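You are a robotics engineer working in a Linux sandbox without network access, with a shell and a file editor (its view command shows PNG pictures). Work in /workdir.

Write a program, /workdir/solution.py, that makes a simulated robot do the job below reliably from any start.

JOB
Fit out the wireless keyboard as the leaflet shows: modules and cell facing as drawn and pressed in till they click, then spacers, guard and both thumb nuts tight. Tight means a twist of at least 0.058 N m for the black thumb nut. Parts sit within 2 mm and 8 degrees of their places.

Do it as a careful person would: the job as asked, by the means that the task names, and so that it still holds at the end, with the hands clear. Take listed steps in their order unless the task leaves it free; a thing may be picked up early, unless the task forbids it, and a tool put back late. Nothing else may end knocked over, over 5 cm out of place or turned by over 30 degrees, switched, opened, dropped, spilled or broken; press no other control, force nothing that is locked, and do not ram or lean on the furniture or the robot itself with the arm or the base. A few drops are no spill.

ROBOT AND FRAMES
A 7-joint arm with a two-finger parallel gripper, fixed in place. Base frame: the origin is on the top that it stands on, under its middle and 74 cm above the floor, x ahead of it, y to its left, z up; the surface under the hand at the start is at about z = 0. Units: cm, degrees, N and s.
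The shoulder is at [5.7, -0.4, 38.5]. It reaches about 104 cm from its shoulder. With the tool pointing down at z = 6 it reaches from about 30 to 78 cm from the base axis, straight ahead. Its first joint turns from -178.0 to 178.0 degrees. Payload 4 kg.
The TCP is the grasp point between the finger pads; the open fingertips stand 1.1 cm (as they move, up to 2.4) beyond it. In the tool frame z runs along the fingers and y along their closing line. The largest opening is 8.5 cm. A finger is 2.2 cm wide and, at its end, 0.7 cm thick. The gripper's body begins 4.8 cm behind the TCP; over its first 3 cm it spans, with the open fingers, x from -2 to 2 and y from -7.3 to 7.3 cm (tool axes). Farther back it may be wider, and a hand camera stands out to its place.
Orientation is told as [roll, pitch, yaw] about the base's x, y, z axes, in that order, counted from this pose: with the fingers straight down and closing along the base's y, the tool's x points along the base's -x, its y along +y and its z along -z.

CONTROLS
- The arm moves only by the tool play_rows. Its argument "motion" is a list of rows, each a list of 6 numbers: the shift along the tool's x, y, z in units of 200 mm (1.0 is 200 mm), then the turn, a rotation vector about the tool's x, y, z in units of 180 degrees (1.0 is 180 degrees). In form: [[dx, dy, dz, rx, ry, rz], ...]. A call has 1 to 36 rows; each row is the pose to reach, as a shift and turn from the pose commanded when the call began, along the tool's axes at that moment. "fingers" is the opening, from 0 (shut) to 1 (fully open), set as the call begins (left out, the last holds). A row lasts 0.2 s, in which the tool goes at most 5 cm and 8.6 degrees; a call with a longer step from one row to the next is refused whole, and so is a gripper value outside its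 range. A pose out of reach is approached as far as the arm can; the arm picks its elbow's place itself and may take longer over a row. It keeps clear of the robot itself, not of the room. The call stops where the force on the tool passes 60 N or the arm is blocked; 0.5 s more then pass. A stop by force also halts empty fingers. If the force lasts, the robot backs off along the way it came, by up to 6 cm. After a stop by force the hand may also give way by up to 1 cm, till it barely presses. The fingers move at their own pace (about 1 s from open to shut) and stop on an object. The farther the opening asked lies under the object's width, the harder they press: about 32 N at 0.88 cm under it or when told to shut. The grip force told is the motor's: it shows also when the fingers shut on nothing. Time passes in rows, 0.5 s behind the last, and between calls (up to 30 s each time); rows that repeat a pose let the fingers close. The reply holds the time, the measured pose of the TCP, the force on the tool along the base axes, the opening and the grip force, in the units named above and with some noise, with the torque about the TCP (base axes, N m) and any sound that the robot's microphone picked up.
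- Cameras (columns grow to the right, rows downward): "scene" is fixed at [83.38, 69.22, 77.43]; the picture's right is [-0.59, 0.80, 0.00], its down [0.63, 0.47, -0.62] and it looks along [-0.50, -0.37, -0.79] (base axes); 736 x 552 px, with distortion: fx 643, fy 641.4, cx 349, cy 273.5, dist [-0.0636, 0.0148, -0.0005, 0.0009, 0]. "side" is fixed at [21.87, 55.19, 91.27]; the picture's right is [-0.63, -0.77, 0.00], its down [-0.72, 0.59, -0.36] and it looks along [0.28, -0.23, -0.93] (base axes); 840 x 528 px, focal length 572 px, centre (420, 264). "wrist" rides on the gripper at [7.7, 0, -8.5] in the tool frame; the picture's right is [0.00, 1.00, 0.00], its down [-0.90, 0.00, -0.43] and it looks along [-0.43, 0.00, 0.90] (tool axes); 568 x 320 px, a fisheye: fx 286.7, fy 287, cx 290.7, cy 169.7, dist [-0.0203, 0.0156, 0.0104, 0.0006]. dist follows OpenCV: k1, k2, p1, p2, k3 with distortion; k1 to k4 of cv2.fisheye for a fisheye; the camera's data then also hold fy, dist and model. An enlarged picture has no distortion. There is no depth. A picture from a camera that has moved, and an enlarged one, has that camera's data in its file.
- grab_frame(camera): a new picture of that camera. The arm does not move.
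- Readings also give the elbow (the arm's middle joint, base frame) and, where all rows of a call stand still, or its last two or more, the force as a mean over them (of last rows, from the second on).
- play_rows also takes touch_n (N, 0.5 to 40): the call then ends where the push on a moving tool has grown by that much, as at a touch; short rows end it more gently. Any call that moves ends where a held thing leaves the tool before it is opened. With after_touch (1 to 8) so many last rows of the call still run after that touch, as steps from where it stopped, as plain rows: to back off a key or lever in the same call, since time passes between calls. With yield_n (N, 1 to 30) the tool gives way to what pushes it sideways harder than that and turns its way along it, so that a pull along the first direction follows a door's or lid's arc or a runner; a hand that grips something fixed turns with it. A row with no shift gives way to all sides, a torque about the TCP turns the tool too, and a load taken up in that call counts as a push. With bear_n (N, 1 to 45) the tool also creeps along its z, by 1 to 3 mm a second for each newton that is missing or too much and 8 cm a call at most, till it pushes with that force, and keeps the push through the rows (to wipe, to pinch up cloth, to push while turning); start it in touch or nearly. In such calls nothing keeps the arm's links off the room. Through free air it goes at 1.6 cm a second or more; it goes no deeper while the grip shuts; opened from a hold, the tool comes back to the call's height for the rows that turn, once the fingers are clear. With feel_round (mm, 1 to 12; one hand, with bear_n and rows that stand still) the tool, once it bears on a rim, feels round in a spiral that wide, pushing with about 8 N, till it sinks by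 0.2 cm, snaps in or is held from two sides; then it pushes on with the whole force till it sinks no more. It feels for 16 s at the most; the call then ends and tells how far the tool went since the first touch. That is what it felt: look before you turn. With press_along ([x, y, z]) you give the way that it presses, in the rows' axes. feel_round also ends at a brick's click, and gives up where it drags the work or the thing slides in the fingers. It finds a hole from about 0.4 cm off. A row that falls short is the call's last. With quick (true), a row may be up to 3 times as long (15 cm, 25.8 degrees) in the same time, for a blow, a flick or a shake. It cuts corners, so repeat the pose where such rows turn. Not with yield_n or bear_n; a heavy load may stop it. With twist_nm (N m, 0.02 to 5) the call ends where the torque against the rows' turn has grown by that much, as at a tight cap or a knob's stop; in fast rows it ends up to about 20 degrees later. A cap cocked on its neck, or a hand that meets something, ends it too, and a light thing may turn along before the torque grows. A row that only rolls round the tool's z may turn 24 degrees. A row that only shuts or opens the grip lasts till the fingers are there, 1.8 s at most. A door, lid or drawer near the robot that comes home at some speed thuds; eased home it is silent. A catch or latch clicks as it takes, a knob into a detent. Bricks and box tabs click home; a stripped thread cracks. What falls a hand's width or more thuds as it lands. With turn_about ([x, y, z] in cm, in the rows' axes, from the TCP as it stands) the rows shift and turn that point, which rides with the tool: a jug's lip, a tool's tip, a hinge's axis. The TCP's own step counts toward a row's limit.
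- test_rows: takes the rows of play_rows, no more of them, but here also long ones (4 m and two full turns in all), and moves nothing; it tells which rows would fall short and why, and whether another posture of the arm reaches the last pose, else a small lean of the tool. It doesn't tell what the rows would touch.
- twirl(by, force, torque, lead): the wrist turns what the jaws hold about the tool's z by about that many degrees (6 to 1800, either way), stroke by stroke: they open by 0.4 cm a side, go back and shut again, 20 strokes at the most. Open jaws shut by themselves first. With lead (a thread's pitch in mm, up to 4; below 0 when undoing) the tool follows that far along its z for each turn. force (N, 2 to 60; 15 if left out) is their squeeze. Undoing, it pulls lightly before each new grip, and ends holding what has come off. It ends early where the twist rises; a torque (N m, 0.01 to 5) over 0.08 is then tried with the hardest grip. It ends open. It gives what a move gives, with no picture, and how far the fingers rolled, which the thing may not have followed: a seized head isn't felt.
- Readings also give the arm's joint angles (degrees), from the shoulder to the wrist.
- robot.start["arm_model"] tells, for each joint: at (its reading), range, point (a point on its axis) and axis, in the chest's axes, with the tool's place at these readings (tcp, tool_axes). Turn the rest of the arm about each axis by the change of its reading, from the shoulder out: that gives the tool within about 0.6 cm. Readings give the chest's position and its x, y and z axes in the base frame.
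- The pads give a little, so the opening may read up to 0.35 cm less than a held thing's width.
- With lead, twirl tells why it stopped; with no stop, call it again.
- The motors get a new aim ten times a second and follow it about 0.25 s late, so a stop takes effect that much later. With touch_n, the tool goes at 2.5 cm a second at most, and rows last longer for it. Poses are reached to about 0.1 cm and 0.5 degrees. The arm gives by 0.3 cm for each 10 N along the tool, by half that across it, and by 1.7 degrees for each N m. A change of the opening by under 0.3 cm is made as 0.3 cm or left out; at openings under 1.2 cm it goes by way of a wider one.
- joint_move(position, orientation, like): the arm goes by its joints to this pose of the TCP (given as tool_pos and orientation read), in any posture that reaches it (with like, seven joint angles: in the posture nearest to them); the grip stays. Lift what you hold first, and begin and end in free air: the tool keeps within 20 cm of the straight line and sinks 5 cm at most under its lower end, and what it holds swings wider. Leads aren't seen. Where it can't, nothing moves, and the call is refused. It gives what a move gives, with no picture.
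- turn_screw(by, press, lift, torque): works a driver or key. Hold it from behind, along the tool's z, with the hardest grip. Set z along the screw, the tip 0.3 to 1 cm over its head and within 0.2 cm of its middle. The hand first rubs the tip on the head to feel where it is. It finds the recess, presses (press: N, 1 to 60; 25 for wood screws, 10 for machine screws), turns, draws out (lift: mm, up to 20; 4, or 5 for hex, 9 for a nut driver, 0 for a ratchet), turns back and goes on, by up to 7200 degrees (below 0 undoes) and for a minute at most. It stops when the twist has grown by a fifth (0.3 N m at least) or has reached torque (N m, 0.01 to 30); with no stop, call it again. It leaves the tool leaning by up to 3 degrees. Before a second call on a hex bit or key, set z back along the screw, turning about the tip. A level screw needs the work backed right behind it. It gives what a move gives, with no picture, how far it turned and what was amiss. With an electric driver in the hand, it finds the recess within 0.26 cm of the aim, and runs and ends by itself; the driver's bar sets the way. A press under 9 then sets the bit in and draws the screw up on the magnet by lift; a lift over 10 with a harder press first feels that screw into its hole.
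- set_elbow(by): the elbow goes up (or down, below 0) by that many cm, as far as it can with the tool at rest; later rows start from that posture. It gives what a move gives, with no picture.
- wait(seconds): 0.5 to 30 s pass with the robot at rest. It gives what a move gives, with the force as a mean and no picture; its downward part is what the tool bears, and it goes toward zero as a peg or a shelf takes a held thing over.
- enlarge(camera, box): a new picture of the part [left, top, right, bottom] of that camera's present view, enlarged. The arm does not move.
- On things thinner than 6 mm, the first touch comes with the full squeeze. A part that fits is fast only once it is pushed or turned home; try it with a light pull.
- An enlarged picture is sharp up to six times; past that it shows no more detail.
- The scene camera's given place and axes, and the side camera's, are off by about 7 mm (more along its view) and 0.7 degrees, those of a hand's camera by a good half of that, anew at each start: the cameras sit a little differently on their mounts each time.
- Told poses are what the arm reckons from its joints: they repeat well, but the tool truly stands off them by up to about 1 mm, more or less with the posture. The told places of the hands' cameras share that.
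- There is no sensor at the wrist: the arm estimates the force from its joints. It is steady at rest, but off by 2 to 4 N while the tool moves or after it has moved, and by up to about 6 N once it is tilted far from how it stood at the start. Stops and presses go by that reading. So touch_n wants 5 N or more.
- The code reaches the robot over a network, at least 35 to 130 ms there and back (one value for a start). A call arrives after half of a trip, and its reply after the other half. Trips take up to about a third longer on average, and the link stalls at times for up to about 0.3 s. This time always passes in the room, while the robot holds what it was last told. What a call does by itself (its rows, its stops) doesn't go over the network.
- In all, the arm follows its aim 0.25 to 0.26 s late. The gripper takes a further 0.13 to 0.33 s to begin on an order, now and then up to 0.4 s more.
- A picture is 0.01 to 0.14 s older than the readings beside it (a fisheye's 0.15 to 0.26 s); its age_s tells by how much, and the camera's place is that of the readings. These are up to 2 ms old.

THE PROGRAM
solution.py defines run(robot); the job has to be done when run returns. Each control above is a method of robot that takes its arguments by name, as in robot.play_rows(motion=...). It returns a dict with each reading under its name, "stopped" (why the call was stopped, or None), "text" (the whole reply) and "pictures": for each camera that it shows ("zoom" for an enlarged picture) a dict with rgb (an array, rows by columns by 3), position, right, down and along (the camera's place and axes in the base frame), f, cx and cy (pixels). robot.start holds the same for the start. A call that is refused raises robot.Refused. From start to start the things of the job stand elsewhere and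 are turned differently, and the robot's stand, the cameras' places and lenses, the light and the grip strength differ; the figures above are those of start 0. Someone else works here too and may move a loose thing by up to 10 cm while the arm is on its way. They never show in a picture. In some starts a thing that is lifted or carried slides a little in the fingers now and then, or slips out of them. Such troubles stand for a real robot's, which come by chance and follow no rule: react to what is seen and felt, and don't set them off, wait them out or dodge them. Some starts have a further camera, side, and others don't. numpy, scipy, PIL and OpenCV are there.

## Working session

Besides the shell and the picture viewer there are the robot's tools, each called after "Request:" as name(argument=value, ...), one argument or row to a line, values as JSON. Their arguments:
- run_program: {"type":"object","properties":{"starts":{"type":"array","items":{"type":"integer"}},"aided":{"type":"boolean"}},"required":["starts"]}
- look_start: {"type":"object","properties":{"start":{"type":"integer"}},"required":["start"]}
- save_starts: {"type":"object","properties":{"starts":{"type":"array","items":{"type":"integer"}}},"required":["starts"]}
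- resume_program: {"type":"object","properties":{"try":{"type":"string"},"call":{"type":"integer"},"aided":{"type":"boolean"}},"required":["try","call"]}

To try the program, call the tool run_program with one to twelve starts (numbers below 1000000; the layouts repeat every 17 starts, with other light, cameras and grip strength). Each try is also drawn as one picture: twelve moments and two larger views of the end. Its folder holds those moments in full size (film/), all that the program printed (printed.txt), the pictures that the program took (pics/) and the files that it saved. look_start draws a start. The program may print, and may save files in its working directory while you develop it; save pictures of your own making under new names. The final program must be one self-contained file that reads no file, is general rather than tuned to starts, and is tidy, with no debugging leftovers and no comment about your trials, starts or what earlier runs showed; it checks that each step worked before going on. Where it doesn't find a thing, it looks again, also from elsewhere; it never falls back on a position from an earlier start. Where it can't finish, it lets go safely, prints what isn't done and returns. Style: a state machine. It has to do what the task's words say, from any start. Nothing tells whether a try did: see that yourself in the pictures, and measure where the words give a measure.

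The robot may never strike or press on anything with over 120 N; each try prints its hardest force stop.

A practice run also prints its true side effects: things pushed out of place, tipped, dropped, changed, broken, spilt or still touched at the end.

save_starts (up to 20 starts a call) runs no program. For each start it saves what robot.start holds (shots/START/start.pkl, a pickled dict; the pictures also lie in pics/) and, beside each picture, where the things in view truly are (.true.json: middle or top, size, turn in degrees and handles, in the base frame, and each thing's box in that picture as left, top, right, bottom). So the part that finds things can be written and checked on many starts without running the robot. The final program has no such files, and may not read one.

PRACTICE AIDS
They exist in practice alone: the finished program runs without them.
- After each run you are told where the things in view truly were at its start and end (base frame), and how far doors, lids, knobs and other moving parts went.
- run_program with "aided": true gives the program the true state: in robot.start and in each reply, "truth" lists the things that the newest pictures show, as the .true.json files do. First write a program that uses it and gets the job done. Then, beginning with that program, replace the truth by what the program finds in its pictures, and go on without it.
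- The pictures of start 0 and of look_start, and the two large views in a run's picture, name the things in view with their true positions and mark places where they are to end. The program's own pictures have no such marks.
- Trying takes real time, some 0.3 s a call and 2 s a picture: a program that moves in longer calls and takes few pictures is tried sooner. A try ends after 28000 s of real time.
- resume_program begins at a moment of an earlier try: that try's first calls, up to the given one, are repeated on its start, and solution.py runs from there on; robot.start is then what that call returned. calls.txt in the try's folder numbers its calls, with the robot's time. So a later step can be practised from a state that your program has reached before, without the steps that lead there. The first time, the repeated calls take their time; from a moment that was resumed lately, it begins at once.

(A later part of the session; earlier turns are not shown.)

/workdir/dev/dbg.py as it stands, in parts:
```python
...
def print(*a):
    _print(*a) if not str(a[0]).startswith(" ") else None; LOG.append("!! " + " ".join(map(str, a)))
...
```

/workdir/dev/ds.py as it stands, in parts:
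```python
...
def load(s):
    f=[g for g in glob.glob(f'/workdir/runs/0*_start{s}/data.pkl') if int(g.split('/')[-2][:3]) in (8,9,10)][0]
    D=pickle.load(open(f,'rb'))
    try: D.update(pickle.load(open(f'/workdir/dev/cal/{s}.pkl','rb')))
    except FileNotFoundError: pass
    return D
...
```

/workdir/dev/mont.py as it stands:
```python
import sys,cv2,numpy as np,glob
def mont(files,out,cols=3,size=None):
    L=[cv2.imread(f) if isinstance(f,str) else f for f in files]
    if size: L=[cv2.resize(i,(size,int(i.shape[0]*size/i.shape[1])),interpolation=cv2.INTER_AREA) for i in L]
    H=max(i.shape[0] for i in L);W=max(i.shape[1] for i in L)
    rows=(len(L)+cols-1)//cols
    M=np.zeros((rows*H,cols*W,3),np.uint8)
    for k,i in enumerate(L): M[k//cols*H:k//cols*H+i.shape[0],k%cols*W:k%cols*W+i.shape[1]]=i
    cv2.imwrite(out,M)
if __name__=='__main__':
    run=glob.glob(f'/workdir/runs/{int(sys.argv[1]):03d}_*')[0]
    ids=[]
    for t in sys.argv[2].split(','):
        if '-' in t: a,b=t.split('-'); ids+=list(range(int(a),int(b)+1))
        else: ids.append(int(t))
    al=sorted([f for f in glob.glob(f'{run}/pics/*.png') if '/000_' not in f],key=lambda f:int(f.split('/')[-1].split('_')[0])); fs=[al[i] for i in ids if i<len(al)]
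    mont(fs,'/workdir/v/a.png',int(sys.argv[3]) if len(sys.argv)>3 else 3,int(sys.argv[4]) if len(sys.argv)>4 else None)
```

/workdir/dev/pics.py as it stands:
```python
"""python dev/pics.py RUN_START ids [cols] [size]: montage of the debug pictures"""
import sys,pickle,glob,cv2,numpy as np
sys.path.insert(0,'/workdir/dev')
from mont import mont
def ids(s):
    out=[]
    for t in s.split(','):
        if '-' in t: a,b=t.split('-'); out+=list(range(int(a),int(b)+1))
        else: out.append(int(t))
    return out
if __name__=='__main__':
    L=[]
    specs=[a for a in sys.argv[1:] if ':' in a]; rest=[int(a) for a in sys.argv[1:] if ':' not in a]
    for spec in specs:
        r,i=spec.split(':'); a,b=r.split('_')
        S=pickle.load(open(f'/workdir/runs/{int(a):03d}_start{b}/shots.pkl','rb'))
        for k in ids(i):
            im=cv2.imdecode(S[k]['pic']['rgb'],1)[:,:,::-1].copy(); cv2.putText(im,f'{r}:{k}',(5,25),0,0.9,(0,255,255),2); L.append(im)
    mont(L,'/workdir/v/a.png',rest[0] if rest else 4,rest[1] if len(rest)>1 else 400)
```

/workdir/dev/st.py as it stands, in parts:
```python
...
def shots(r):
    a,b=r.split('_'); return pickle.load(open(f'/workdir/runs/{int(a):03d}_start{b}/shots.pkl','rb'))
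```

View /workdir/v/a.png

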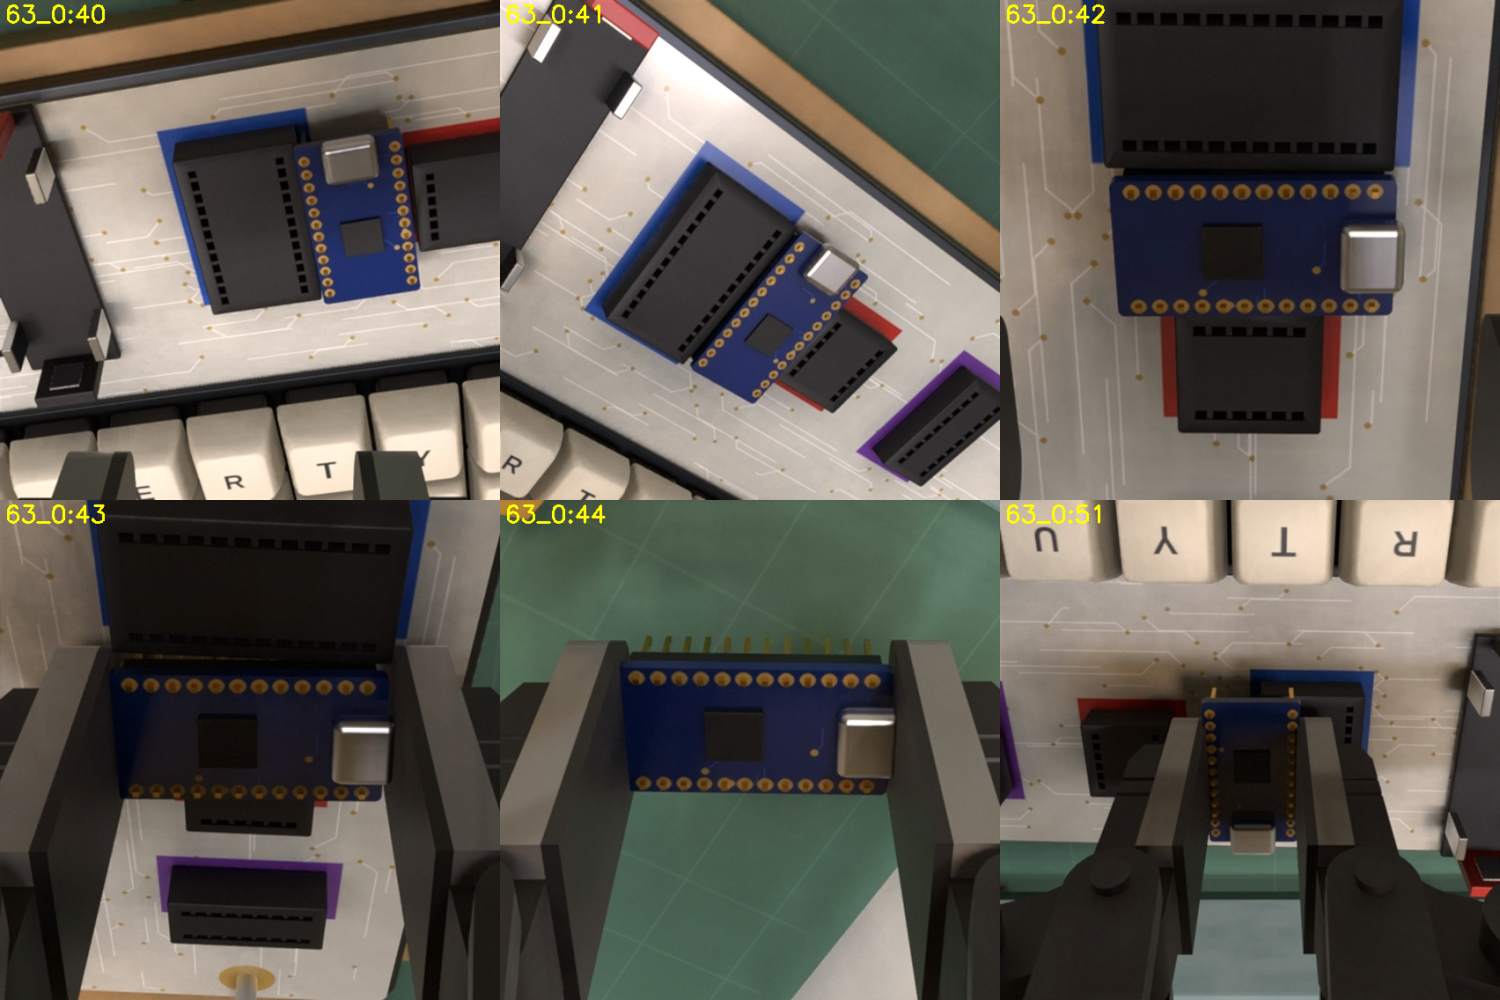

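```bash
cd /workdir && for s in 1 5 7; do echo "#### $s"; grep "DROP cell" -A26 runs/063_start$s/log.txt | cut -c1-150; done
```

```text
#### 1
   DROP cell [-9.1   0.02  7.89]
!! bring: test drop
   == [60] call 667 recover cell t=1302
   == [61] call 671 locate cell t=1308 (pic 155) (pic 156)
   examine cell: credit 3.27 support 0.79 tilt 172 yaw -3 [53.51 34.21  2.91] 2
   == [62] call 677 pick cell t=1314
   grasp width 1.4 open 2.5 lean 0 work 0.0 cost 0.37 (pic 157)
   hover support 0.77 [-0.02 -0.02  0.01 -0.11 -0.01 -0.19]
   shut 1.78 41.0
!! pick: the fingers did not close on the cell as planned
   == [63] call 686 recover cell t=1340
   == [64] call 687 locate cell t=1343 (pic 158) (pic 159)
   examine cell: credit 3.73 support 0.82 tilt 143 yaw -4 [53.51 34.19  2.92] 1
   == [65] call 693 pick cell t=1348
   grasp width 1.4 open 2.5 lean 0 work 0.0 cost 0.40 (pic 160)
   hover support 0.82 [-0.02 -0.    0.    0.37 -0.04  0.19]
   shut 1.78 41.1
!! pick: the fingers did not close on the cell as planned
   == [66] call 702 recover cell t=1379
   == [67] call 703 locate cell t=1382 (pic 161) (pic 162)
   examine cell: credit 4.54 support 0.85 tilt 157 yaw -4 [53.47 34.15  2.91] 2
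   == [68] call 709 pick cell t=1388
   grasp width 1.4 open 2.5 lean 0 work 0.0 cost 0.98 (pic 163)
   hover support 0.80 [-0.02  0.02  0.    0.17 -0.03  0.19]
   shut 1.78 40.5
!! pick: the fingers did not close on the cell as planned
   == [69] call 717 recover cell t=1412
#### 5
   DROP cell [-7.38 -0.35  7.82]
!! bring: test drop
   == [51] call 418 recover cell t=731
   == [52] call 422 locate cell t=737 (pic 88) (pic 89)
   examine cell: credit 3.42 support 0.74 tilt 172 yaw -139 [49.48  2.24  2.99] 2
   == [53] call 428 pick cell t=744
   grasp width 1.4 open 2.5 lean 0 work 0.0 cost 0.26 (pic 90)
   hover support 0.71 [ 0.01  0.03  0.01  0.08  0.08 -0.04]
   shut 1.8 29.1
!! pick: the fingers did not close on the cell as planned
   == [54] call 439 recover cell t=770
   == [55] call 440 locate cell t=774 (pic 91) (pic 92)
   examine cell: credit 3.78 support 0.77 tilt 172 yaw -139 [49.49  2.25  2.99] 1
   == [56] call 446 pick cell t=779
   grasp width 1.4 open 2.5 lean 0 work 0.0 cost 0.30 (pic 93)
   hover support 0.77 [ 0.02  0.03  0.   -0.09 -0.07  0.06]
   shut 1.8 28.8
!! pick: the fingers did not close on the cell as planned
   == [57] call 454 recover cell t=809
   == [58] call 455 locate cell t=812 (pic 94) (pic 95)
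   examine cell: credit 4.38 support 0.85 tilt 157 yaw -138 [49.51  2.26  2.99] 2
   == [59] call 461 pick cell t=817
   grasp width 1.4 open 2.5 lean 0 work 0.0 cost 0.87 (pic 96)
   hover support 0.78 [ 0.04  0.03 -0.01 -0.07 -0.05  0.08]
   shut 1.8 28.8
!! pick: the fingers did not close on the cell as planned
   == [60] call 472 recover cell t=845
#### 7
   DROP cell [-9.07 -0.1   7.8 ]
!! bring: test drop
   == [74] call 673 recover cell t=1369
   == [75] call 677 locate cell t=1376 (pic 138) (pic 139)
   examine cell: credit 3.86 support 0.77 tilt 152 yaw 9 [33.82 39.23  3.37] 1
   == [76] call 683 pick cell t=1384
   grasp width 1.4 open 2.5 lean 6 work 1.0 cost 1.53 (pic 140)
   hover support 0.81 [ 0.05  0.    0.01 -0.03 -0.01  0.32]
   shut 1.43 44.0 (pic 141)
   held support 0.74 [ 0.02 -0.01  0.01 -0.03 -0.71  0.43]
   == [77] call 696 lay_down cell t=1431
   lay work 1.0 then 0.02 lean 5 [14.   7.5  1.7] 1 (pic 142)
   held support 0.81 [-0.   -0.   -0.    0.05 -0.38 -0.4 ]
   == [78] call 704 locate cell t=1450 (pic 143) (pic 144)
   examine cell: credit 3.53 support 0.78 tilt 157 yaw -91 [25.7  58.94  1.72] 1
   == [79] call 710 pick cell t=1457
   grasp width 1.4 open 2.5 lean 0 work 0.0 cost 0.00 (pic 145)
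   hover support 0.83 [-0.   -0.01  0.   -0.    0.    0.24]
   shut 1.43 43.9 (pic 146)
   held support 0.70 [ 0.06  0.04 -0.03  0.01  1.12  0.19]
   == [80] call 720 bring cell t=1476
   == [81] call 722 line_up cell t=1481 (pic 147)
   held support 0.74 [-0.04 -0.    0.01  0.   -1.07 -0.19] (pic 148)
   held support 0.84 [ 0.05 -0.   -0.06 -0.01  0.65  0.07] (pic 149)
   keyboard support 0.31 [-0.29  0.14 -0.  ] [-0.26  0.18 -0.    0.    0.   -0.  ]
   == [82] call 732 set_down cell t=1492
   touch True landing 0.49 [-0.02  0.03  1.28  0.12 -0.06 -0.38]
```

```bash
cd /workdir && python dev/pics.py 63_1:155,157 63_5:88,90 63_7:138,140,141,149 4 400; grep -n "play_rows" runs/063_start7/trace.txt | awk -F'[: ]' '$2>=684 && $2<=696' | cut -c1-220
```

```text
603:684 t=1412.4 play_rows 3 [0. 0. 0. 0. 0. 0.] {'fingers': 0.29} -> [32.89, 33.36, 11.5] [0.1, 0.0, -20.0] F[0.2, -1.2, 0.8] M[0.21, 0.13, 0.02] o=2.49  
606:688 t=1422.0 play_rows 15 [ 0.34 -0.01  3.33  0.    0.    0.  ] {'touch_n': 6.5} -> [33.98, 36.81, 5.91] [0.1, -5.8, -85.9] F[-1.6, -1.0, 1.0] M[0.16, -0.11, 0.09] o=2.49  
607:689 t=1423.0 play_rows 2 [ 0.07  0.07  0.15  0.07 -0.05 -0.22] {} -> [34.01, 36.92, 5.74] [0.1, -5.8, -85.9] F[-1.4, -0.9, -0.8] M[0.15, -0.12, 0.13] o=2.49  
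608:690 t=1424.0 play_rows 2 [-0.05  0.03 -0.01  0.07 -0.05 -0.22] {} -> [34.01, 36.93, 5.76] [0.1, -5.8, -85.9] F[-1.3, -0.9, -0.7] M[0.15, -0.11, 0.12] o=2.49  
609:691 t=1425.1 play_rows 2 [-0.06  0.03  0.01  0.07 -0.05 -0.22] {} -> [34.09, 36.81, 5.74] [0.1, -5.8, -85.4] F[-2.4, -1.0, -0.2] M[0.2, -0.23, 0.1] o=2.49  
610:692 t=1426.1 play_rows 2 [ 0.06 -0.04 -0.02  0.12 -0.05  0.27] {} -> [34.07, 36.86, 5.77] [-0.6, -6.1, -85.3] F[-2.5, -0.4, -0.9] M[0.13, -0.25, 0.11] o=2.49  
611:693 t=1428.0 play_rows 3 [0. 0. 0. 0. 0. 0.] {'fingers': 0.0} -> [34.04, 36.86, 5.76] [-0.6, -6.1, -85.3] F[-3.1, -0.8, -0.3] M[0.17, -0.16, 0.09] o=1.43  
612:694 t=1429.8 play_rows 6 [-0.37 -0.04 -3.48  0.    0.    0.  ] {} -> [34.08, 36.93, 9.41] [-0.4, -6.2, -85.5] F[-1.5, -1.3, -0.3] M[0.25, -0.22, -0.05] o=1.43  
```

View /workdir/v/a.png

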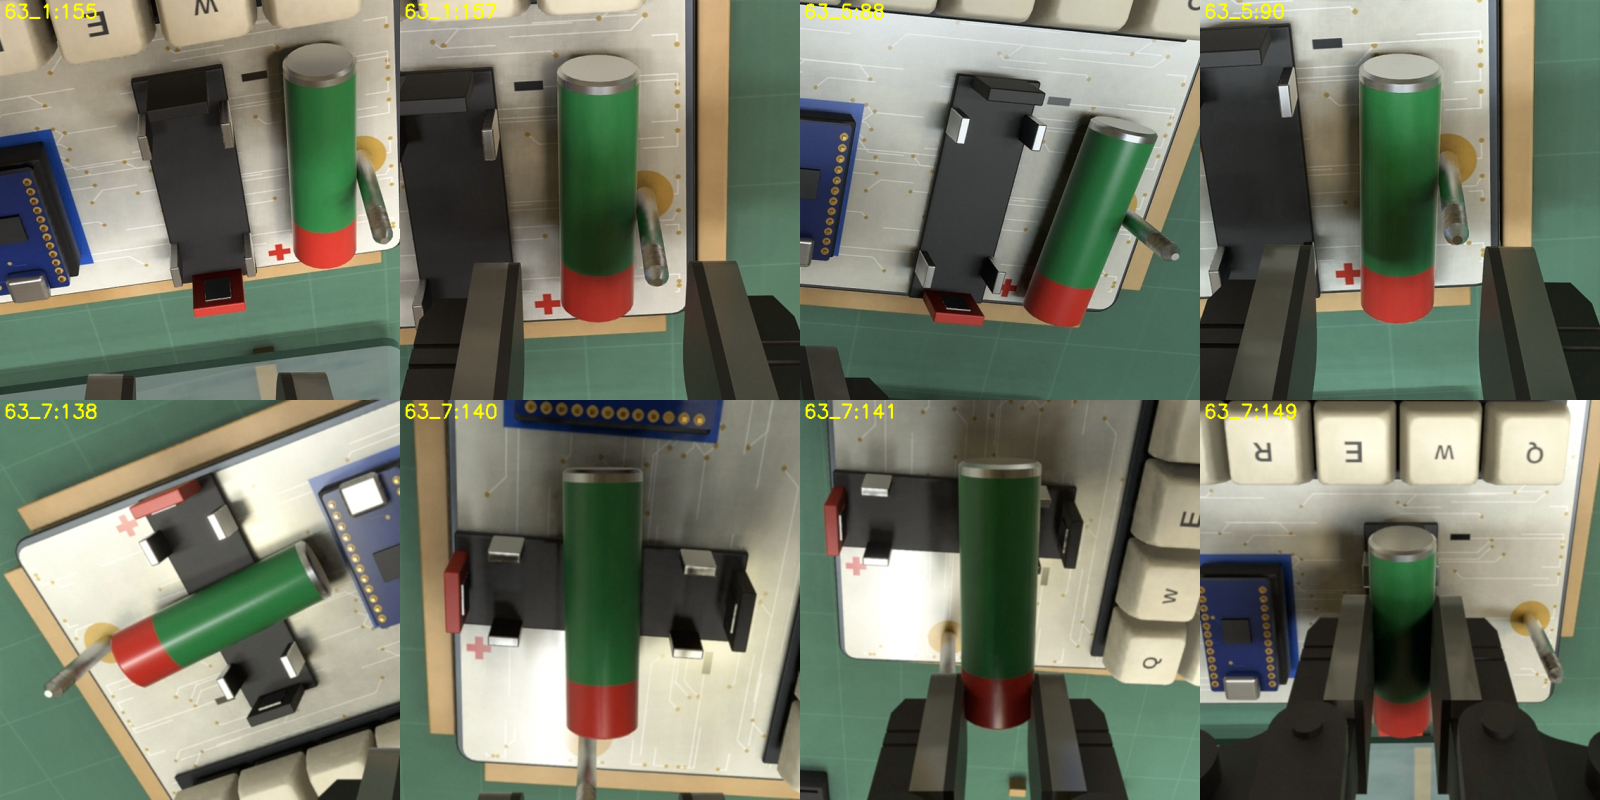

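```bash
cd /workdir && grep -n "keyboard support\|DROP\|!! " runs/063_start7/log.txt | cut -c1-150 | head -24; awk '/play_rows/ && /-3\.[345]/ && !/touch_n/' runs/063_start7/trace.txt | awk -F'F\\[' '{split($2,a,/[],]/); if (a[3]<-4) print}' | cut -c1-200 | head
```

```text
49:   DROP blue module [10.04  0.51  8.82]
50:!! bring: test drop
64:!! lay_down: the place to lay the part down is not free
112:   keyboard support 0.87 [ 0.01 -0.   -0.02] [ 0.01  0.   -0.02  0.01  0.    0.01]
116:!!     ['heard: snap']
132:   DROP red module [-1.27 -0.36  8.77]
133:!! bring: test drop
178:   keyboard support 0.92 [ 0.01 -0.   -0.02] [ 0.01 -0.   -0.02 -0.01 -0.   -0.04]
186:!!     ['heard: snap']
199:   DROP purple module [-1.27 -0.04  8.67]
200:!! bring: test drop
225:   keyboard support 0.92 [0.02 0.04 0.  ] [ 0.03  0.04 -0.    0.01 -0.    0.01]
237:!!     ['heard: snap']
250:   DROP cell [-9.07 -0.1   7.8 ]
251:!! bring: test drop
274:   keyboard support 0.31 [-0.29  0.14 -0.  ] [-0.26  0.18 -0.    0.    0.   -0.  ]
277:!! set_down: the cell did not go into its place
293:   keyboard support 0.29 [-0.25  0.15 -0.  ] [-0.21  0.19 -0.   -0.    0.   -0.06]
296:!! set_down: the cell did not go into its place
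312:   keyboard support 0.23 [-0.01 -0.03 -0.  ] [ 0.03  0.01 -0.    0.    0.   -0.08]
315:!! set_down: the cell did not go into its place
331:   keyboard support 0.22 [ 0.03 -0.01  0.  ] [ 0.07  0.04  0.    0.   -0.   -0.08]
334:!! set_down: the cell did not go into its place
350:   keyboard support 0.23 [-0.26 -0.17  0.  ] [-0.22 -0.13  0.   -0.01 -0.   -0.07]
```

```bash
cd /workdir && sed -n 225,252p runs/063_start7/log.txt | cut -c1-150; awk '{n=$1+0; if (n>=640 && n<=677) print}' runs/063_start7/trace.txt | cut -c1-230; python - <<'E'
import pickle
S=pickle.load(open('/workdir/runs/063_start7/shots.pkl','rb'))
for k in range(130,141):
    t=S[k].get('truth')
    print(k,[ (x['name'],x.get('middle') or x.get('top')) for x in (t or []) if 'keyb' in x['name']])
E
```

```text
   keyboard support 0.92 [0.02 0.04 0.  ] [ 0.03  0.04 -0.    0.01 -0.    0.01]
   == [67] call 632 set_down purple module t=1285
   touch True landing 0.43 [ 0.08 -0.01  0.47  0.13 -0.04  0.02]
   plug 16 [ 0.09 -0.    0.46] [-3.6, -5.0, 14.7]
   plug 22 [ 0.08 -0.    0.45] [-2.8, -4.5, 20.1]
   plug 26 [0.07 0.   0.43] [-3.7, -6.4, 26.2]
   felt round 3 [ 0.01 -0.01  0.21] [-2.6, 1.1, 5.4] None
   plug 16 [ 0.01 -0.    0.2 ] [-2.8, -1.6, 14.9]
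   plug 22 [ 0.01 -0.    0.19] [-2.5, -2.4, 21.6] (pic 134)
   stands support 0.59 [-0.06 -0.13 -0.01  0.18 -0.69 -0.7 ]
   == [68] call 645 press_home purple module t=1320
   top 0.27
!!     ['heard: snap']
   bear 24 -0.13 [-2.8, -4.7, 19.0]
   eased -0.08 [0.2, 0.5, 2.9]
   == [69] call 654 check purple module t=1337 (pic 135)
   stands support 0.72 [ 0.04  0.01 -0.04 -0.17 -0.79 -0.03]
   == [70] call 656 end_step purple module t=1338
   == [71] call 656 begin_step cell t=1338
   == [72] call 656 pick cell t=1338
   grasp width 1.4 open 2.5 lean 0 work 0.0 cost 0.00 (pic 136)
   hover support 0.73 [ 0.   -0.02  0.   -0.01  0.11  0.07]
   shut 1.4 43.8 (pic 137)
   held support 0.82 [-0.    0.02 -0.01 -0.   -0.21  0.06]
   == [73] call 668 bring cell t=1358
   DROP cell [-9.07 -0.1   7.8 ]
!! bring: test drop
   == [74] call 673 recover cell t=1369
640 t=1313.7 play_rows 4 [0. 0. 0. 0. 0. 0.] {'bear_n': 4} -> [33.86, 50.94, 5.28] [-2.6, -0.1, -179.7] F[0.3, 4.4, 3.8] M[0.33, -0.14, -0.07] o=1.4  
641 t=1315.8 play_rows 3 [0. 0. 0. 0. 0. 0.] {'fingers': 0.25} -> [33.86, 50.94, 5.27] [-2.6, -0.1, -179.8] F[-0.9, -0.5, 0.4] M[0.23, -0.09, -0.04] o=2.04  
642 t=1316.9 wait 0  {'seconds': 0.5} -> [33.86, 50.94, 5.27] [-2.6, -0.1, -179.8] F[-0.9, -0.5, 0.4] M[0.24, -0.09, -0.05] o=2.04  
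643 t=1318.7 play_rows 6 [-0.01 -0.16 -3.5   0.    0.    0.  ] {} -> [33.69, 50.47, 8.45] [-1.8, -0.3, -179.8] F[-2.6, -1.9, 0.7] M[0.41, -0.29, -0.05] o=2.04  
644 t=1319.8 wait 0  {'seconds': 0.5} -> [33.69, 50.46, 8.42] [-1.8, -0.3, -179.8] F[-2.6, -1.9, 0.7] M[0.43, -0.29, -0.05] o=2.04  
646 t=1321.7 play_rows 3 [0. 0. 0. 0. 0. 0.] {'fingers': 0.0} -> [33.69, 50.47, 8.43] [-1.8, -0.3, -179.8] F[-2.6, -1.8, 0.6] M[0.4, -0.29, -0.05] o=0.0  
647 t=1323.2 play_rows 4 [ 0.37 -0.6  -0.99 -1.8   0.3   0.19] {} -> [34.04, 51.06, 9.38] [-0.3, -0.3, -179.8] F[-2.3, -0.4, 0.7] M[0.16, -0.41, -0.07] o=0.0  
648 t=1324.2 play_rows 2 [ 0.03  0.02 -0.06 -0.3   0.3   0.19] {} -> [34.13, 51.03, 9.49] [0.3, 0.1, 179.7] F[-0.9, -0.9, -0.6] M[0.2, -0.11, -0.03] o=0.0  
649 t=1325.3 play_rows 2 [-0.06 -0.01  0.05  0.3  -0.1  -0.31] {} -> [34.04, 51.06, 9.39] [-0.2, 0.2, -179.8] F[-0.5, -1.5, 0.3] M[0.33, 0.05, 0.02] o=0.0  
650 t=1329.9 play_rows 20 [-0.01  0.01  3.7   0.    0.    0.  ] {'touch_n': 6.5} -> [34.03, 51.13, 6.21] [-0.1, 0.2, -179.8] F[-1.1, -1.5, 1.8] M[0.33, -0.07, 0.01] o=0.0 stopped in row 20: the force on the tool changed by as much
651 t=1331.3 play_rows 4 [0. 0. 0. 0. 0. 0.] {'bear_n': 24, 'yield_n': 2} -> [34.07, 51.25, 5.81] [-0.5, 0.2, -179.7] F[-2.8, -4.7, 19.0] M[0.14, -0.01, 0.15] o=0.0  ['heard: snap']
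652 t=1332.8 play_rows 4 [0. 0. 0. 0. 0. 0.] {'bear_n': 4} -> [34.06, 51.21, 5.86] [-0.4, 0.3, -179.7] F[0.2, 0.5, 2.9] M[0.27, -0.1, 0.12] o=0.0  
653 t=1334.6 play_rows 6 [ 0.02 -0.02 -3.5   0.    0.    0.  ] {} -> [33.92, 51.04, 9.13] [-0.2, 0.2, -179.8] F[-0.1, -1.8, 0.1] M[0.36, 0.08, 0.0] o=0.0  
654 t=1336.7 play_rows 3 [0. 0. 0. 0. 0. 0.] {'fingers': 0.47} -> [33.93, 51.05, 9.12] [-0.2, 0.2, -179.8] F[0.0, -1.8, 0.0] M[0.36, 0.08, -0.01] o=4.0  
655 t=1337.8 wait 0  {'seconds': 0.5} -> [33.93, 51.04, 9.12] [-0.2, 0.2, -179.8] F[-0.1, -1.9, 0.0] M[0.39, 0.07, -0.01] o=4.0  
657 t=1341.6 play_rows 3 [0. 0. 0. 0. 0. 0.] {'fingers': 0.29} -> [33.93, 51.04, 9.12] [-0.2, 0.2, -179.8] F[0.0, -1.8, 0.0] M[0.36, 0.09, -0.01] o=2.49  
658 t=1344.6 joint_move 0  {} -> [42.01, 29.79, 11.23] [0.1, 0.1, -176.2] F[-1.7, -2.2, -0.8] M[0.4, -0.12, 0.01] o=2.49  
659 t=1345.7 joint_move 0  {} -> [42.09, 29.78, 7.23] [0.2, 0.0, -176.2] F[-1.3, 0.1, 0.3] M[0.0, -0.13, -0.1] o=2.49  
660 t=1346.8 wait 0  {'seconds': 0.5} -> [42.08, 29.79, 7.2] [0.2, 0.0, -176.2] F[-1.5, 0.0, 0.5] M[0.01, -0.15, -0.11] o=2.49  
662 t=1350.9 play_rows 15 [ 0.   -0.01  3.35  0.    0.    0.  ] {'touch_n': 6.5} -> [42.02, 29.79, 3.85] [0.2, 0.0, -176.2] F[0.4, -2.9, 0.3] M[0.59, 0.03, -0.08] o=2.49  
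663 t=1351.9 play_rows 2 [ 0.03  0.01  0.16  0.2  -0.21 -0.01] {} -> [42.04, 29.79, 3.62] [0.0, -0.4, -176.2] F[-0.8, -3.5, 1.1] M[0.67, -0.08, -0.1] o=2.49  
664 t=1353.0 play_rows 2 [ 0.01  0.01 -0.07 -0.    0.19 -0.01] {} -> [42.06, 29.77, 3.74] [0.0, -0.4, -176.2] F[0.0, -1.9, 1.1] M[0.48, 0.01, -0.1] o=2.49  
665 t=1354.8 play_rows 3 [0. 0. 0. 0. 0. 0.] {'fingers': 0.0} -> [42.05, 29.75, 3.73] [-0.5, -0.3, -176.2] F[-1.3, -1.0, -0.3] M[0.31, -0.11, -0.07] o=1.4  
666 t=1356.9 play_rows 7 [-0.02 -0.03 -3.5   0.    0.    0.  ] {} -> [42.05, 29.78, 7.27] [-0.5, -0.2, -176.2] F[-1.5, -1.5, 0.6] M[0.42, -0.15, 0.09] o=1.4  
667 t=1358.0 wait 0  {'seconds': 0.5} -> [42.05, 29.77, 7.24] [-0.5, -0.3, -176.2] F[-1.4, -1.4, 0.6] M[0.41, -0.14, 0.09] o=1.4  
670 t=1364.2 play_rows 24 [  -8.9    -1.78   -2.32   -0.4    -0.69 -162.7 ] {} -> [33.05, 31.01, 9.57] [-0.2, -0.3, -13.5] F[0.4, -2.6, 0.6] M[0.57, 0.07, -0.04] o=1.4  
671 t=1365.8 play_rows 5 [  0.98   4.84  -0.27  -0.21   0.39 -13.56] {} -> [33.24, 35.92, 9.81] [-0.2, 0.3, -0.1] F[1.6, -1.9, -0.9] M[0.4, 0.16, -0.05] o=1.4  
672 t=1367.3 play_rows 4 [-0.58  3.31 -0.02 -0.19 -0.18 -0.16] {'fingers': 0.24} -> [33.85, 39.28, 9.82] [-0.2, 0.3, 0.4] F[-0.9, -2.2, 1.4] M[0.36, -0.18, -0.03] o=1.99  
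673 t=1369.1 play_rows 3 [0. 0. 0. 0. 0. 0.] {'fingers': 0.0} -> [33.83, 39.25, 9.91] [0.3, 0.2, 0.4] F[0.5, -2.6, 0.2] M[0.36, 0.08, 0.04] o=0.0  
674 t=1370.7 wait 0  {'seconds': 1} -> [33.83, 39.25, 9.91] [0.3, 0.2, 0.4] F[0.5, -2.5, 0.2] M[0.36, 0.08, 0.03] o=0.0  
675 t=1372.6 play_rows 3 [0. 0. 0. 0. 0. 0.] {'fingers': 0.25} -> [33.83, 39.25, 9.9] [0.3, 0.2, 0.4] F[0.4, -2.7, 0.1] M[0.38, 0.08, 0.03] o=2.07  
676 t=1373.7 wait 0  {'seconds': 0.5} -> [33.83, 39.25, 9.9] [0.3, 0.2, 0.4] F[0.5, -2.6, 0.2] M[0.37, 0.08, 0.03] o=2.07  
677 t=1375.5 play_rows 6 [ 0.01  0.02 -3.5   0.    0.    0.  ] {} -> [33.84, 39.26, 13.37] [0.4, 0.1, 0.4] F[-1.2, -0.8, 0.1] M[0.17, -0.22, -0.04] o=2.07  
130 [('wireless keyboard', None)]
131 [('wireless keyboard', None)]
132 [('wireless keyboard', None)]
133 [('wireless keyboard', None)]
134 [('wireless keyboard', None)]
135 [('wireless keyboard', None)]
136 [('wireless keyboard', None)]
137 [('wireless keyboard', None)]
138 [('wireless keyboard', None)]
139 [('wireless keyboard', None)]
140 [('wireless keyboard', None)]
```

```bash
cd /workdir && python - <<'E'
import pickle
S=pickle.load(open('/workdir/runs/063_start7/shots.pkl','rb'))
for k in range(130,141):
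    t=S[k].get('truth')
    print(k,[ {a:b for a,b in x.items() if a not in('box','name','size')} for x in (t or []) if 'keyb' in x['name']])
E
awk '{n=$1+0; if (n>=630 && n<=644) print}' runs/063_start7/trace.txt | cut -c1-330;  python dev/pics.py 63_7:133,134,135 3 500
```

```text
130 [{'centre': [37.4, 45.0, 3.0], 'yaw': 90.0, 'tilt': 0, 'foot_top_z': [1.0, 5.1]}]
131 [{'centre': [37.4, 45.0, 3.0], 'yaw': 90.0, 'tilt': 0, 'foot_top_z': [1.0, 5.1]}]
132 [{'centre': [37.4, 45.0, 3.0], 'yaw': 90.0, 'tilt': 0, 'foot_top_z': [1.0, 5.1]}]
133 [{'centre': [37.4, 45.0, 3.0], 'yaw': 90.0, 'tilt': 0, 'foot_top_z': [1.0, 5.1]}]
134 [{'centre': [37.4, 45.0, 3.0], 'yaw': 90.0, 'tilt': 0, 'foot_top_z': [1.0, 5.1]}]
135 [{'centre': [37.4, 45.0, 3.0], 'yaw': 90.0, 'tilt': 0, 'foot_top_z': [1.0, 5.1]}]
136 [{'centre': [37.4, 45.0, 3.0], 'yaw': 90.0, 'tilt': 0, 'foot_top_z': [1.0, 5.1]}]
137 [{'centre': [37.4, 45.0, 3.0], 'yaw': 90.0, 'tilt': 0, 'foot_top_z': [1.0, 5.1]}]
138 [{'centre': [37.4, 45.1, 3.0], 'yaw': 90.0, 'tilt': 0, 'foot_top_z': [1.0, 5.1]}]
139 [{'centre': [37.4, 45.1, 3.0], 'yaw': 90.0, 'tilt': 0, 'foot_top_z': [1.0, 5.1]}]
140 [{'centre': [37.4, 45.1, 3.0], 'yaw': 90.0, 'tilt': 0, 'foot_top_z': [1.0, 5.1]}]
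630 t=1282.7 play_rows 2 [ 0.01  0.04 -0.06  0.37  0.16  0.02] {} -> [33.81, 51.03, 6.11] [-1.0, 0.7, 180.0] F[-2.0, -3.4, 1.1] M[0.59, -0.32, 0.03] o=1.4  
631 t=1283.8 play_rows 2 [ 0.02  0.03  0.07 -0.13 -0.04  0.02] {} -> [33.79, 50.9, 5.96] [-1.0, 0.7, 180.0] F[-1.0, -2.2, 0.4] M[0.52, -0.14, 0.01] o=1.4  
632 t=1284.8 play_rows 2 [ 0.04 -0.1  -0.08 -0.13 -0.04  0.02] {} -> [33.84, 51.04, 6.07] [-1.0, 0.7, 180.0] F[-1.4, -1.9, 1.1] M[0.41, -0.17, -0.04] o=1.4  
633 t=1288.3 play_rows 18 [-0.01  0.02  1.    0.    0.    0.  ] {'touch_n': 6.5} -> [33.91, 50.99, 5.56] [-1.0, 0.7, 180.0] F[-1.6, -2.7, 2.0] M[0.44, -0.32, 0.02] o=1.4 stopped in row 14: the force on the tool changed by as much as was asked; the commanded pose now lies on the row's line, as far along as the tool got 
634 t=1289.7 play_rows 4 [0. 0. 0. 0. 0. 0.] {'bear_n': 16, 'yield_n': 2} -> [33.91, 50.99, 5.55] [-1.2, 0.9, -180.0] F[-3.6, -5.0, 14.7] M[0.32, -0.3, 0.03] o=1.4  
635 t=1291.1 play_rows 4 [0. 0. 0. 0. 0. 0.] {'bear_n': 22, 'yield_n': 2} -> [33.89, 50.98, 5.54] [-1.5, 1.2, 180.0] F[-2.8, -4.5, 20.1] M[0.3, -0.37, 0.04] o=1.4  
636 t=1292.6 play_rows 4 [0. 0. 0. 0. 0. 0.] {'bear_n': 26, 'yield_n': 2} -> [33.88, 50.99, 5.52] [-1.3, 1.1, 180.0] F[-3.7, -6.4, 26.2] M[0.4, -0.34, 0.05] o=1.4  
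637 t=1309.4 play_rows 4 [0. 0. 0. 0. 0. 0.] {'bear_n': 14, 'feel_round': 3} -> [33.89, 50.94, 5.3] [-2.4, -0.8, 179.9] F[-2.6, 1.1, 5.4] M[0.28, 0.08, -0.01] o=1.4  
638 t=1310.8 play_rows 4 [0. 0. 0. 0. 0. 0.] {'bear_n': 16, 'yield_n': 2} -> [33.87, 50.95, 5.29] [-2.4, -0.3, -179.6] F[-2.8, -1.6, 14.9] M[0.24, -0.05, -0.07] o=1.4  
639 t=1312.3 play_rows 4 [0. 0. 0. 0. 0. 0.] {'bear_n': 22, 'yield_n': 2} -> [33.86, 50.95, 5.28] [-2.5, -0.1, -179.8] F[-2.5, -2.4, 21.6] M[0.15, -0.09, -0.05] o=1.4  
640 t=1313.7 play_rows 4 [0. 0. 0. 0. 0. 0.] {'bear_n': 4} -> [33.86, 50.94, 5.28] [-2.6, -0.1, -179.7] F[0.3, 4.4, 3.8] M[0.33, -0.14, -0.07] o=1.4  
641 t=1315.8 play_rows 3 [0. 0. 0. 0. 0. 0.] {'fingers': 0.25} -> [33.86, 50.94, 5.27] [-2.6, -0.1, -179.8] F[-0.9, -0.5, 0.4] M[0.23, -0.09, -0.04] o=2.04  
642 t=1316.9 wait 0  {'seconds': 0.5} -> [33.86, 50.94, 5.27] [-2.6, -0.1, -179.8] F[-0.9, -0.5, 0.4] M[0.24, -0.09, -0.05] o=2.04  
643 t=1318.7 play_rows 6 [-0.01 -0.16 -3.5   0.    0.    0.  ] {} -> [33.69, 50.47, 8.45] [-1.8, -0.3, -179.8] F[-2.6, -1.9, 0.7] M[0.41, -0.29, -0.05] o=2.04  
644 t=1319.8 wait 0  {'seconds': 0.5} -> [33.69, 50.46, 8.42] [-1.8, -0.3, -179.8] F[-2.6, -1.9, 0.7] M[0.43, -0.29, -0.05] o=2.04  
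```

View /workdir/v/a.png

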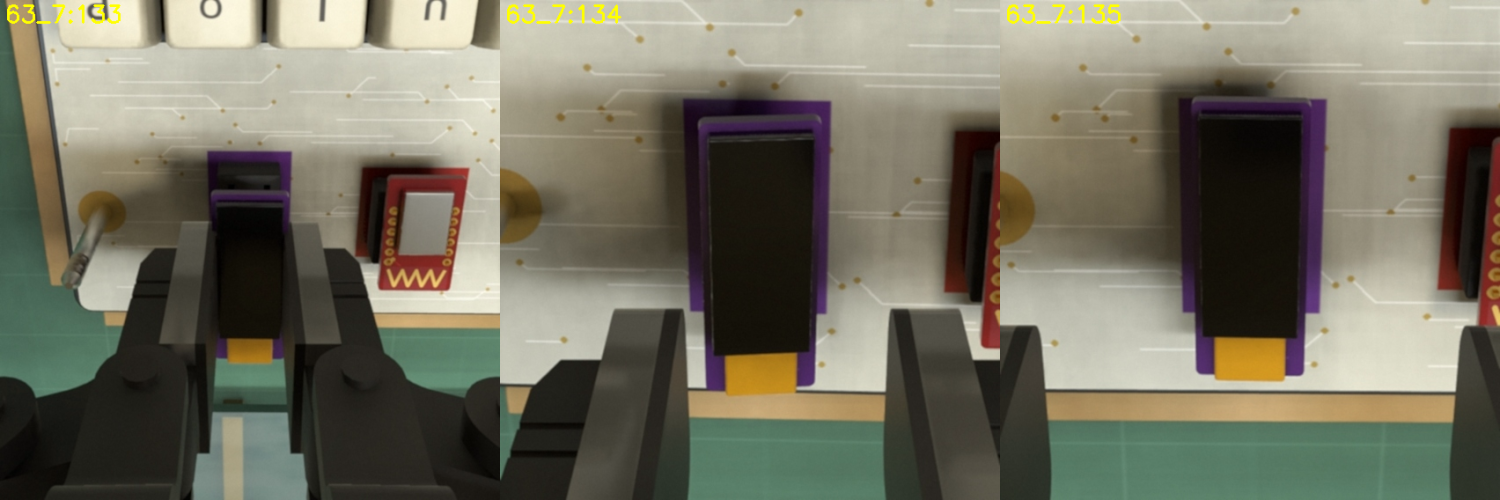

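```bash
cd /workdir && python - <<'E'
import pickle
S=pickle.load(open('/workdir/runs/063_start7/shots.pkl','rb'))
for k in range(140,151):
    t=S[k].get('truth')
    print(k,[ {a:b for a,b in x.items() if a not in('box','name','size')} for x in (t or []) if 'keyb' in x['name']])
E
awk '{n=$1+0; if (n>=694 && n<=702) print}' runs/063_start7/trace.txt | cut -c1-330;  python dev/pics.py 63_7:141,142,147,149 4 400
```

```text
140 [{'centre': [37.4, 45.1, 3.0], 'yaw': 90.0, 'tilt': 0, 'foot_top_z': [1.0, 5.1]}]
141 [{'centre': [36.5, 45.0, 3.4], 'yaw': 89.0, 'tilt': 4, 'foot_top_z': [1.0, 5.9]}]
142 [{'centre': [36.5, 45.0, 3.4], 'yaw': 89.0, 'tilt': 4, 'foot_top_z': [1.0, 5.9]}]
143 [{'centre': [36.5, 45.0, 3.4], 'yaw': 89.0, 'tilt': 4, 'foot_top_z': [1.0, 5.9]}]
144 [{'centre': [36.5, 45.0, 3.4], 'yaw': 89.0, 'tilt': 4, 'foot_top_z': [1.0, 5.9]}]
145 [{'centre': [36.5, 45.0, 3.4], 'yaw': 89.0, 'tilt': 4, 'foot_top_z': [1.0, 5.9]}]
146 [{'centre': [36.5, 45.0, 3.4], 'yaw': 89.0, 'tilt': 4, 'foot_top_z': [1.0, 5.9]}]
147 [{'centre': [36.5, 45.0, 3.4], 'yaw': 89.0, 'tilt': 4, 'foot_top_z': [1.0, 5.9]}]
148 [{'centre': [36.5, 45.0, 3.4], 'yaw': 89.0, 'tilt': 4, 'foot_top_z': [1.0, 5.9]}]
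149 [{'centre': [36.5, 45.0, 3.4], 'yaw': 89.0, 'tilt': 4, 'foot_top_z': [1.0, 5.9]}]
150 [{'centre': [36.5, 45.0, 3.4], 'yaw': 89.0, 'tilt': 4, 'foot_top_z': [1.0, 5.9]}]
694 t=1429.8 play_rows 6 [-0.37 -0.04 -3.48  0.    0.    0.  ] {} -> [34.08, 36.93, 9.41] [-0.4, -6.2, -85.5] F[-1.5, -1.3, -0.3] M[0.25, -0.22, -0.05] o=1.43  
695 t=1430.9 wait 0  {'seconds': 0.5} -> [34.07, 36.91, 9.38] [-0.4, -6.2, -85.5] F[-1.6, -1.3, -0.3] M[0.25, -0.23, -0.04] o=1.43  
698 t=1439.4 play_rows 24 [23.04 -9.49 -0.17  0.29  9.23 94.6 ] {} -> [22.81, 59.05, 7.11] [-0.1, 5.3, -180.0] F[0.6, -1.1, 0.9] M[0.32, 0.04, 0.02] o=1.43  
699 t=1440.5 wait 0  {'seconds': 0.5} -> [22.81, 59.05, 7.13] [-0.1, 5.3, -180.0] F[0.6, -1.1, 1.0] M[0.32, 0.04, 0.02] o=1.43  
701 t=1445.6 play_rows 19 [-0.33  0.01  3.54  0.    0.    0.  ] {'touch_n': 6.5} -> [22.87, 59.0, 3.61] [-0.1, 5.4, 180.0] F[-1.4, -0.2, 1.0] M[0.28, -0.21, 0.1] o=1.43  
702 t=1447.2 play_rows 3 [0. 0. 0. 0. 0. 0.] {'fingers': 0.25} -> [22.85, 59.05, 3.5] [-0.1, 5.3, 180.0] F[-1.9, -1.4, 0.4] M[0.34, -0.25, 0.06] o=2.07  
```

View /workdir/v/a.png

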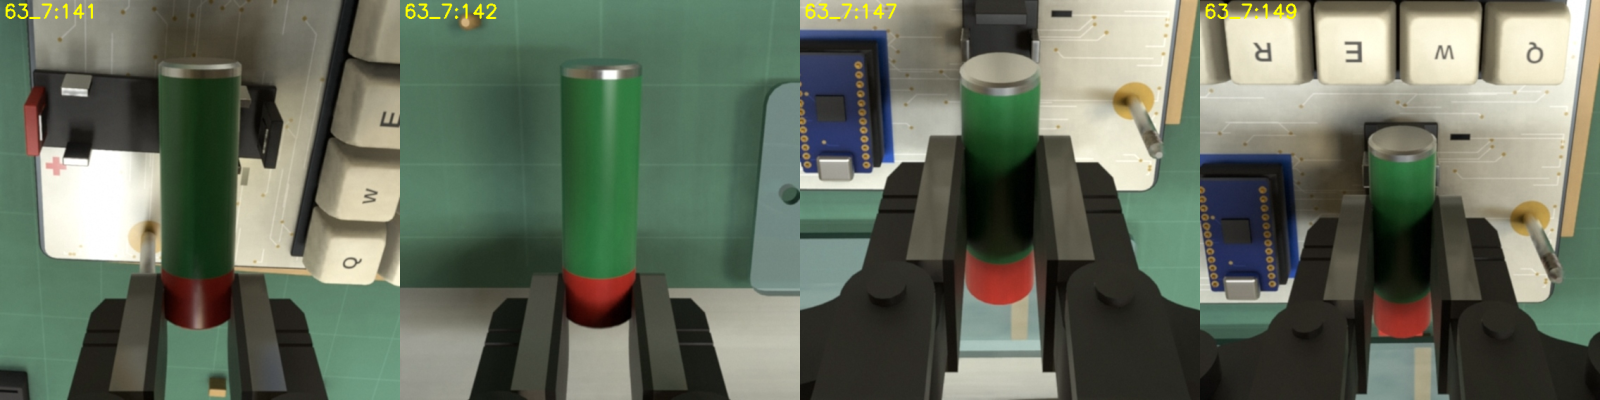

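```bash
cd /workdir && for s in 8 9; do echo "#### $s"; grep "DROP guard" -A22 runs/063_start$s/log.txt | cut -c1-150; done; grep -n "begin_step red" -A60 runs/063_start8/log.txt | grep -n "DROP\|plug\|bear\|stands\|top\|snap\|examine\|!!" | cut -c1-150
```

```text
#### 8
   DROP guard [0.1  6.7  6.05]
!! bring: test drop
   == [107] call 887 recover guard t=1689
   == [108] call 891 locate guard t=1696 (pic 186) (pic 187) (pic 188)
   examine guard: credit 30.67 support 0.87 tilt 0 yaw 42 [50.76 12.89  1.86] 2
   == [109] call 900 pick guard t=1709
   grasp width 5.4 open 6.5 lean 0 work 0.0 cost 0.67 (pic 189)
   hover support 0.76 [-0.03 -0.01  0.   -0.1   0.02 -0.06]
   shut 4.03 1.9
!! pick: the fingers did not close on the guard as planned
   == [110] call 911 recover guard t=1751
   == [111] call 912 locate guard t=1754 (pic 190) (pic 191) (pic 192)
   examine guard: credit 18.40 support 0.59 tilt 0 yaw 45 [51.21 12.54  1.79] 1
   == [112] call 921 pick guard t=1770
!! pick: there is no room to grip the guard
   == [113] call 921 recover guard t=1770
   == [114] call 921 locate guard t=1770 (pic 193) (pic 194) (pic 195)
   examine guard: credit 19.90 support 0.68 tilt 7 yaw -135 [51.26 12.47  1.84] 1
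   == [115] call 930 pick guard t=1810
!! pick: there is no room to grip the guard
   == [116] call 930 recover guard t=1810
   == [117] call 930 locate guard t=1810 (pic 196) (pic 197) (pic 198)
   examine guard: credit 22.41 support 0.73 tilt 7 yaw 45 [51.26 12.48  1.82] 1
#### 9
   DROP guard [0.02 4.88 6.72]
!! bring: test drop
   == [129] call 1012 recover guard t=1854
   == [130] call 1016 locate guard t=1861 (pic 201) (pic 202) (pic 203)
   examine guard: credit 29.69 support 0.92 tilt 0 yaw 1 [45.02 27.85  1.92] 2
   == [131] call 1025 pick guard t=1873
   grasp width 5.4 open 6.5 lean 0 work 0.0 cost 0.56 (pic 204)
   hover support 0.84 [ 0.01 -0.04  0.    0.05 -0.08  0.  ]
   shut 4.2 6.3
!! pick: the fingers did not close on the guard as planned
   == [132] call 1039 recover guard t=1917
   == [133] call 1040 locate guard t=1920 (pic 205) (pic 206) (pic 207)
   examine guard: credit 26.52 support 0.89 tilt 0 yaw -179 [45.04 27.82  1.92] 1
   == [134] call 1049 pick guard t=1934
   grasp width 5.4 open 6.5 lean 0 work 0.0 cost 1.18 (pic 208)
   hover support 0.84 [ 0.01 -0.01 -0.    0.01  0.1   0.07]
   shut 4.24 8.1
!! pick: the fingers did not close on the guard as planned
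   == [135] call 1063 recover guard t=1977
   == [136] call 1064 locate guard t=1980 (pic 209) (pic 210) (pic 211)
   examine guard: credit 27.01 support 0.90 tilt 0 yaw 1 [45.01 27.83  1.9 ] 1
   == [137] call 1073 pick guard t=1994
   grasp width 5.4 open 6.5 lean 0 work 0.0 cost 1.25 (pic 212)
8:70-   DROP red module [ 0.48 -0.46  8.74]
9:71-!! bring: test drop
12:74-   examine red module: credit 0.04 support 0.23 tilt 104 yaw 154 [58.2   8.8   2.27] 2 (pic 58) (pic 59) (pic 60) (pic 61)
13:75-   examine red module: credit 2.80 support 0.80 tilt 156 yaw -45 [55.91  4.76  2.72] 1
23:85-   examine red module: credit 3.76 support 0.90 tilt 180 yaw -150 [65.14 18.93  1.31] 1
33:95-   examine red module: credit 3.77 support 0.91 tilt 0 yaw -3 [41.05  3.09  1.9 ] 1
40:102-!! bring: stopped in row 10: the held thing left the tool; the commanded pose is now the measured one
43:105-   examine red module: credit 0.10 support 0.28 tilt 99 yaw 90 [45.51 -0.95  1.55] 3 (pic 76) (pic 77) (pic 78) (pic 79)
44:106-   examine red module: credit -0.01 support 0.01 tilt 48 yaw -70 [33.21  6.45  1.09] 3 (pic 80) (pic 81)
45:107-   examine red module: credit -0.10 support 0.05 tilt 90 yaw -127 [45.31 15.55  1.4 ] 3 (pic 82) (pic 83)
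46:108-   examine red module: credit -0.07 support 0.22 tilt 82 yaw 45 [49.49  5.57  2.69] 2 (pic 84) (pic 85) (pic 86) (pic 87)
47:109-   examine red module: credit -0.12 support 0.24 tilt 82 yaw 46 [49.82  5.65  2.24] 2 (pic 88) (pic 89)
48:110-   examine red module: credit -0.15 support 0.27 tilt 111 yaw -16 [58.26 27.53 -0.21] 2 (pic 90) (pic 91)
49:111-   examine red module: credit -0.03 support 0.03 tilt 126 yaw -100 [77.42 13.61  1.62] 3 (pic 92) (pic 93)
50:112-   examine red module: credit -0.16 support 0.13 tilt 81 yaw -52 [36.64  6.38  0.81] 1 (pic 94) (pic 95) (pic 96) (pic 97)
51:113-   examine red module: credit 3.85 support 0.86 tilt 180 yaw -122 [26.2  -1.59  0.31] 1
```

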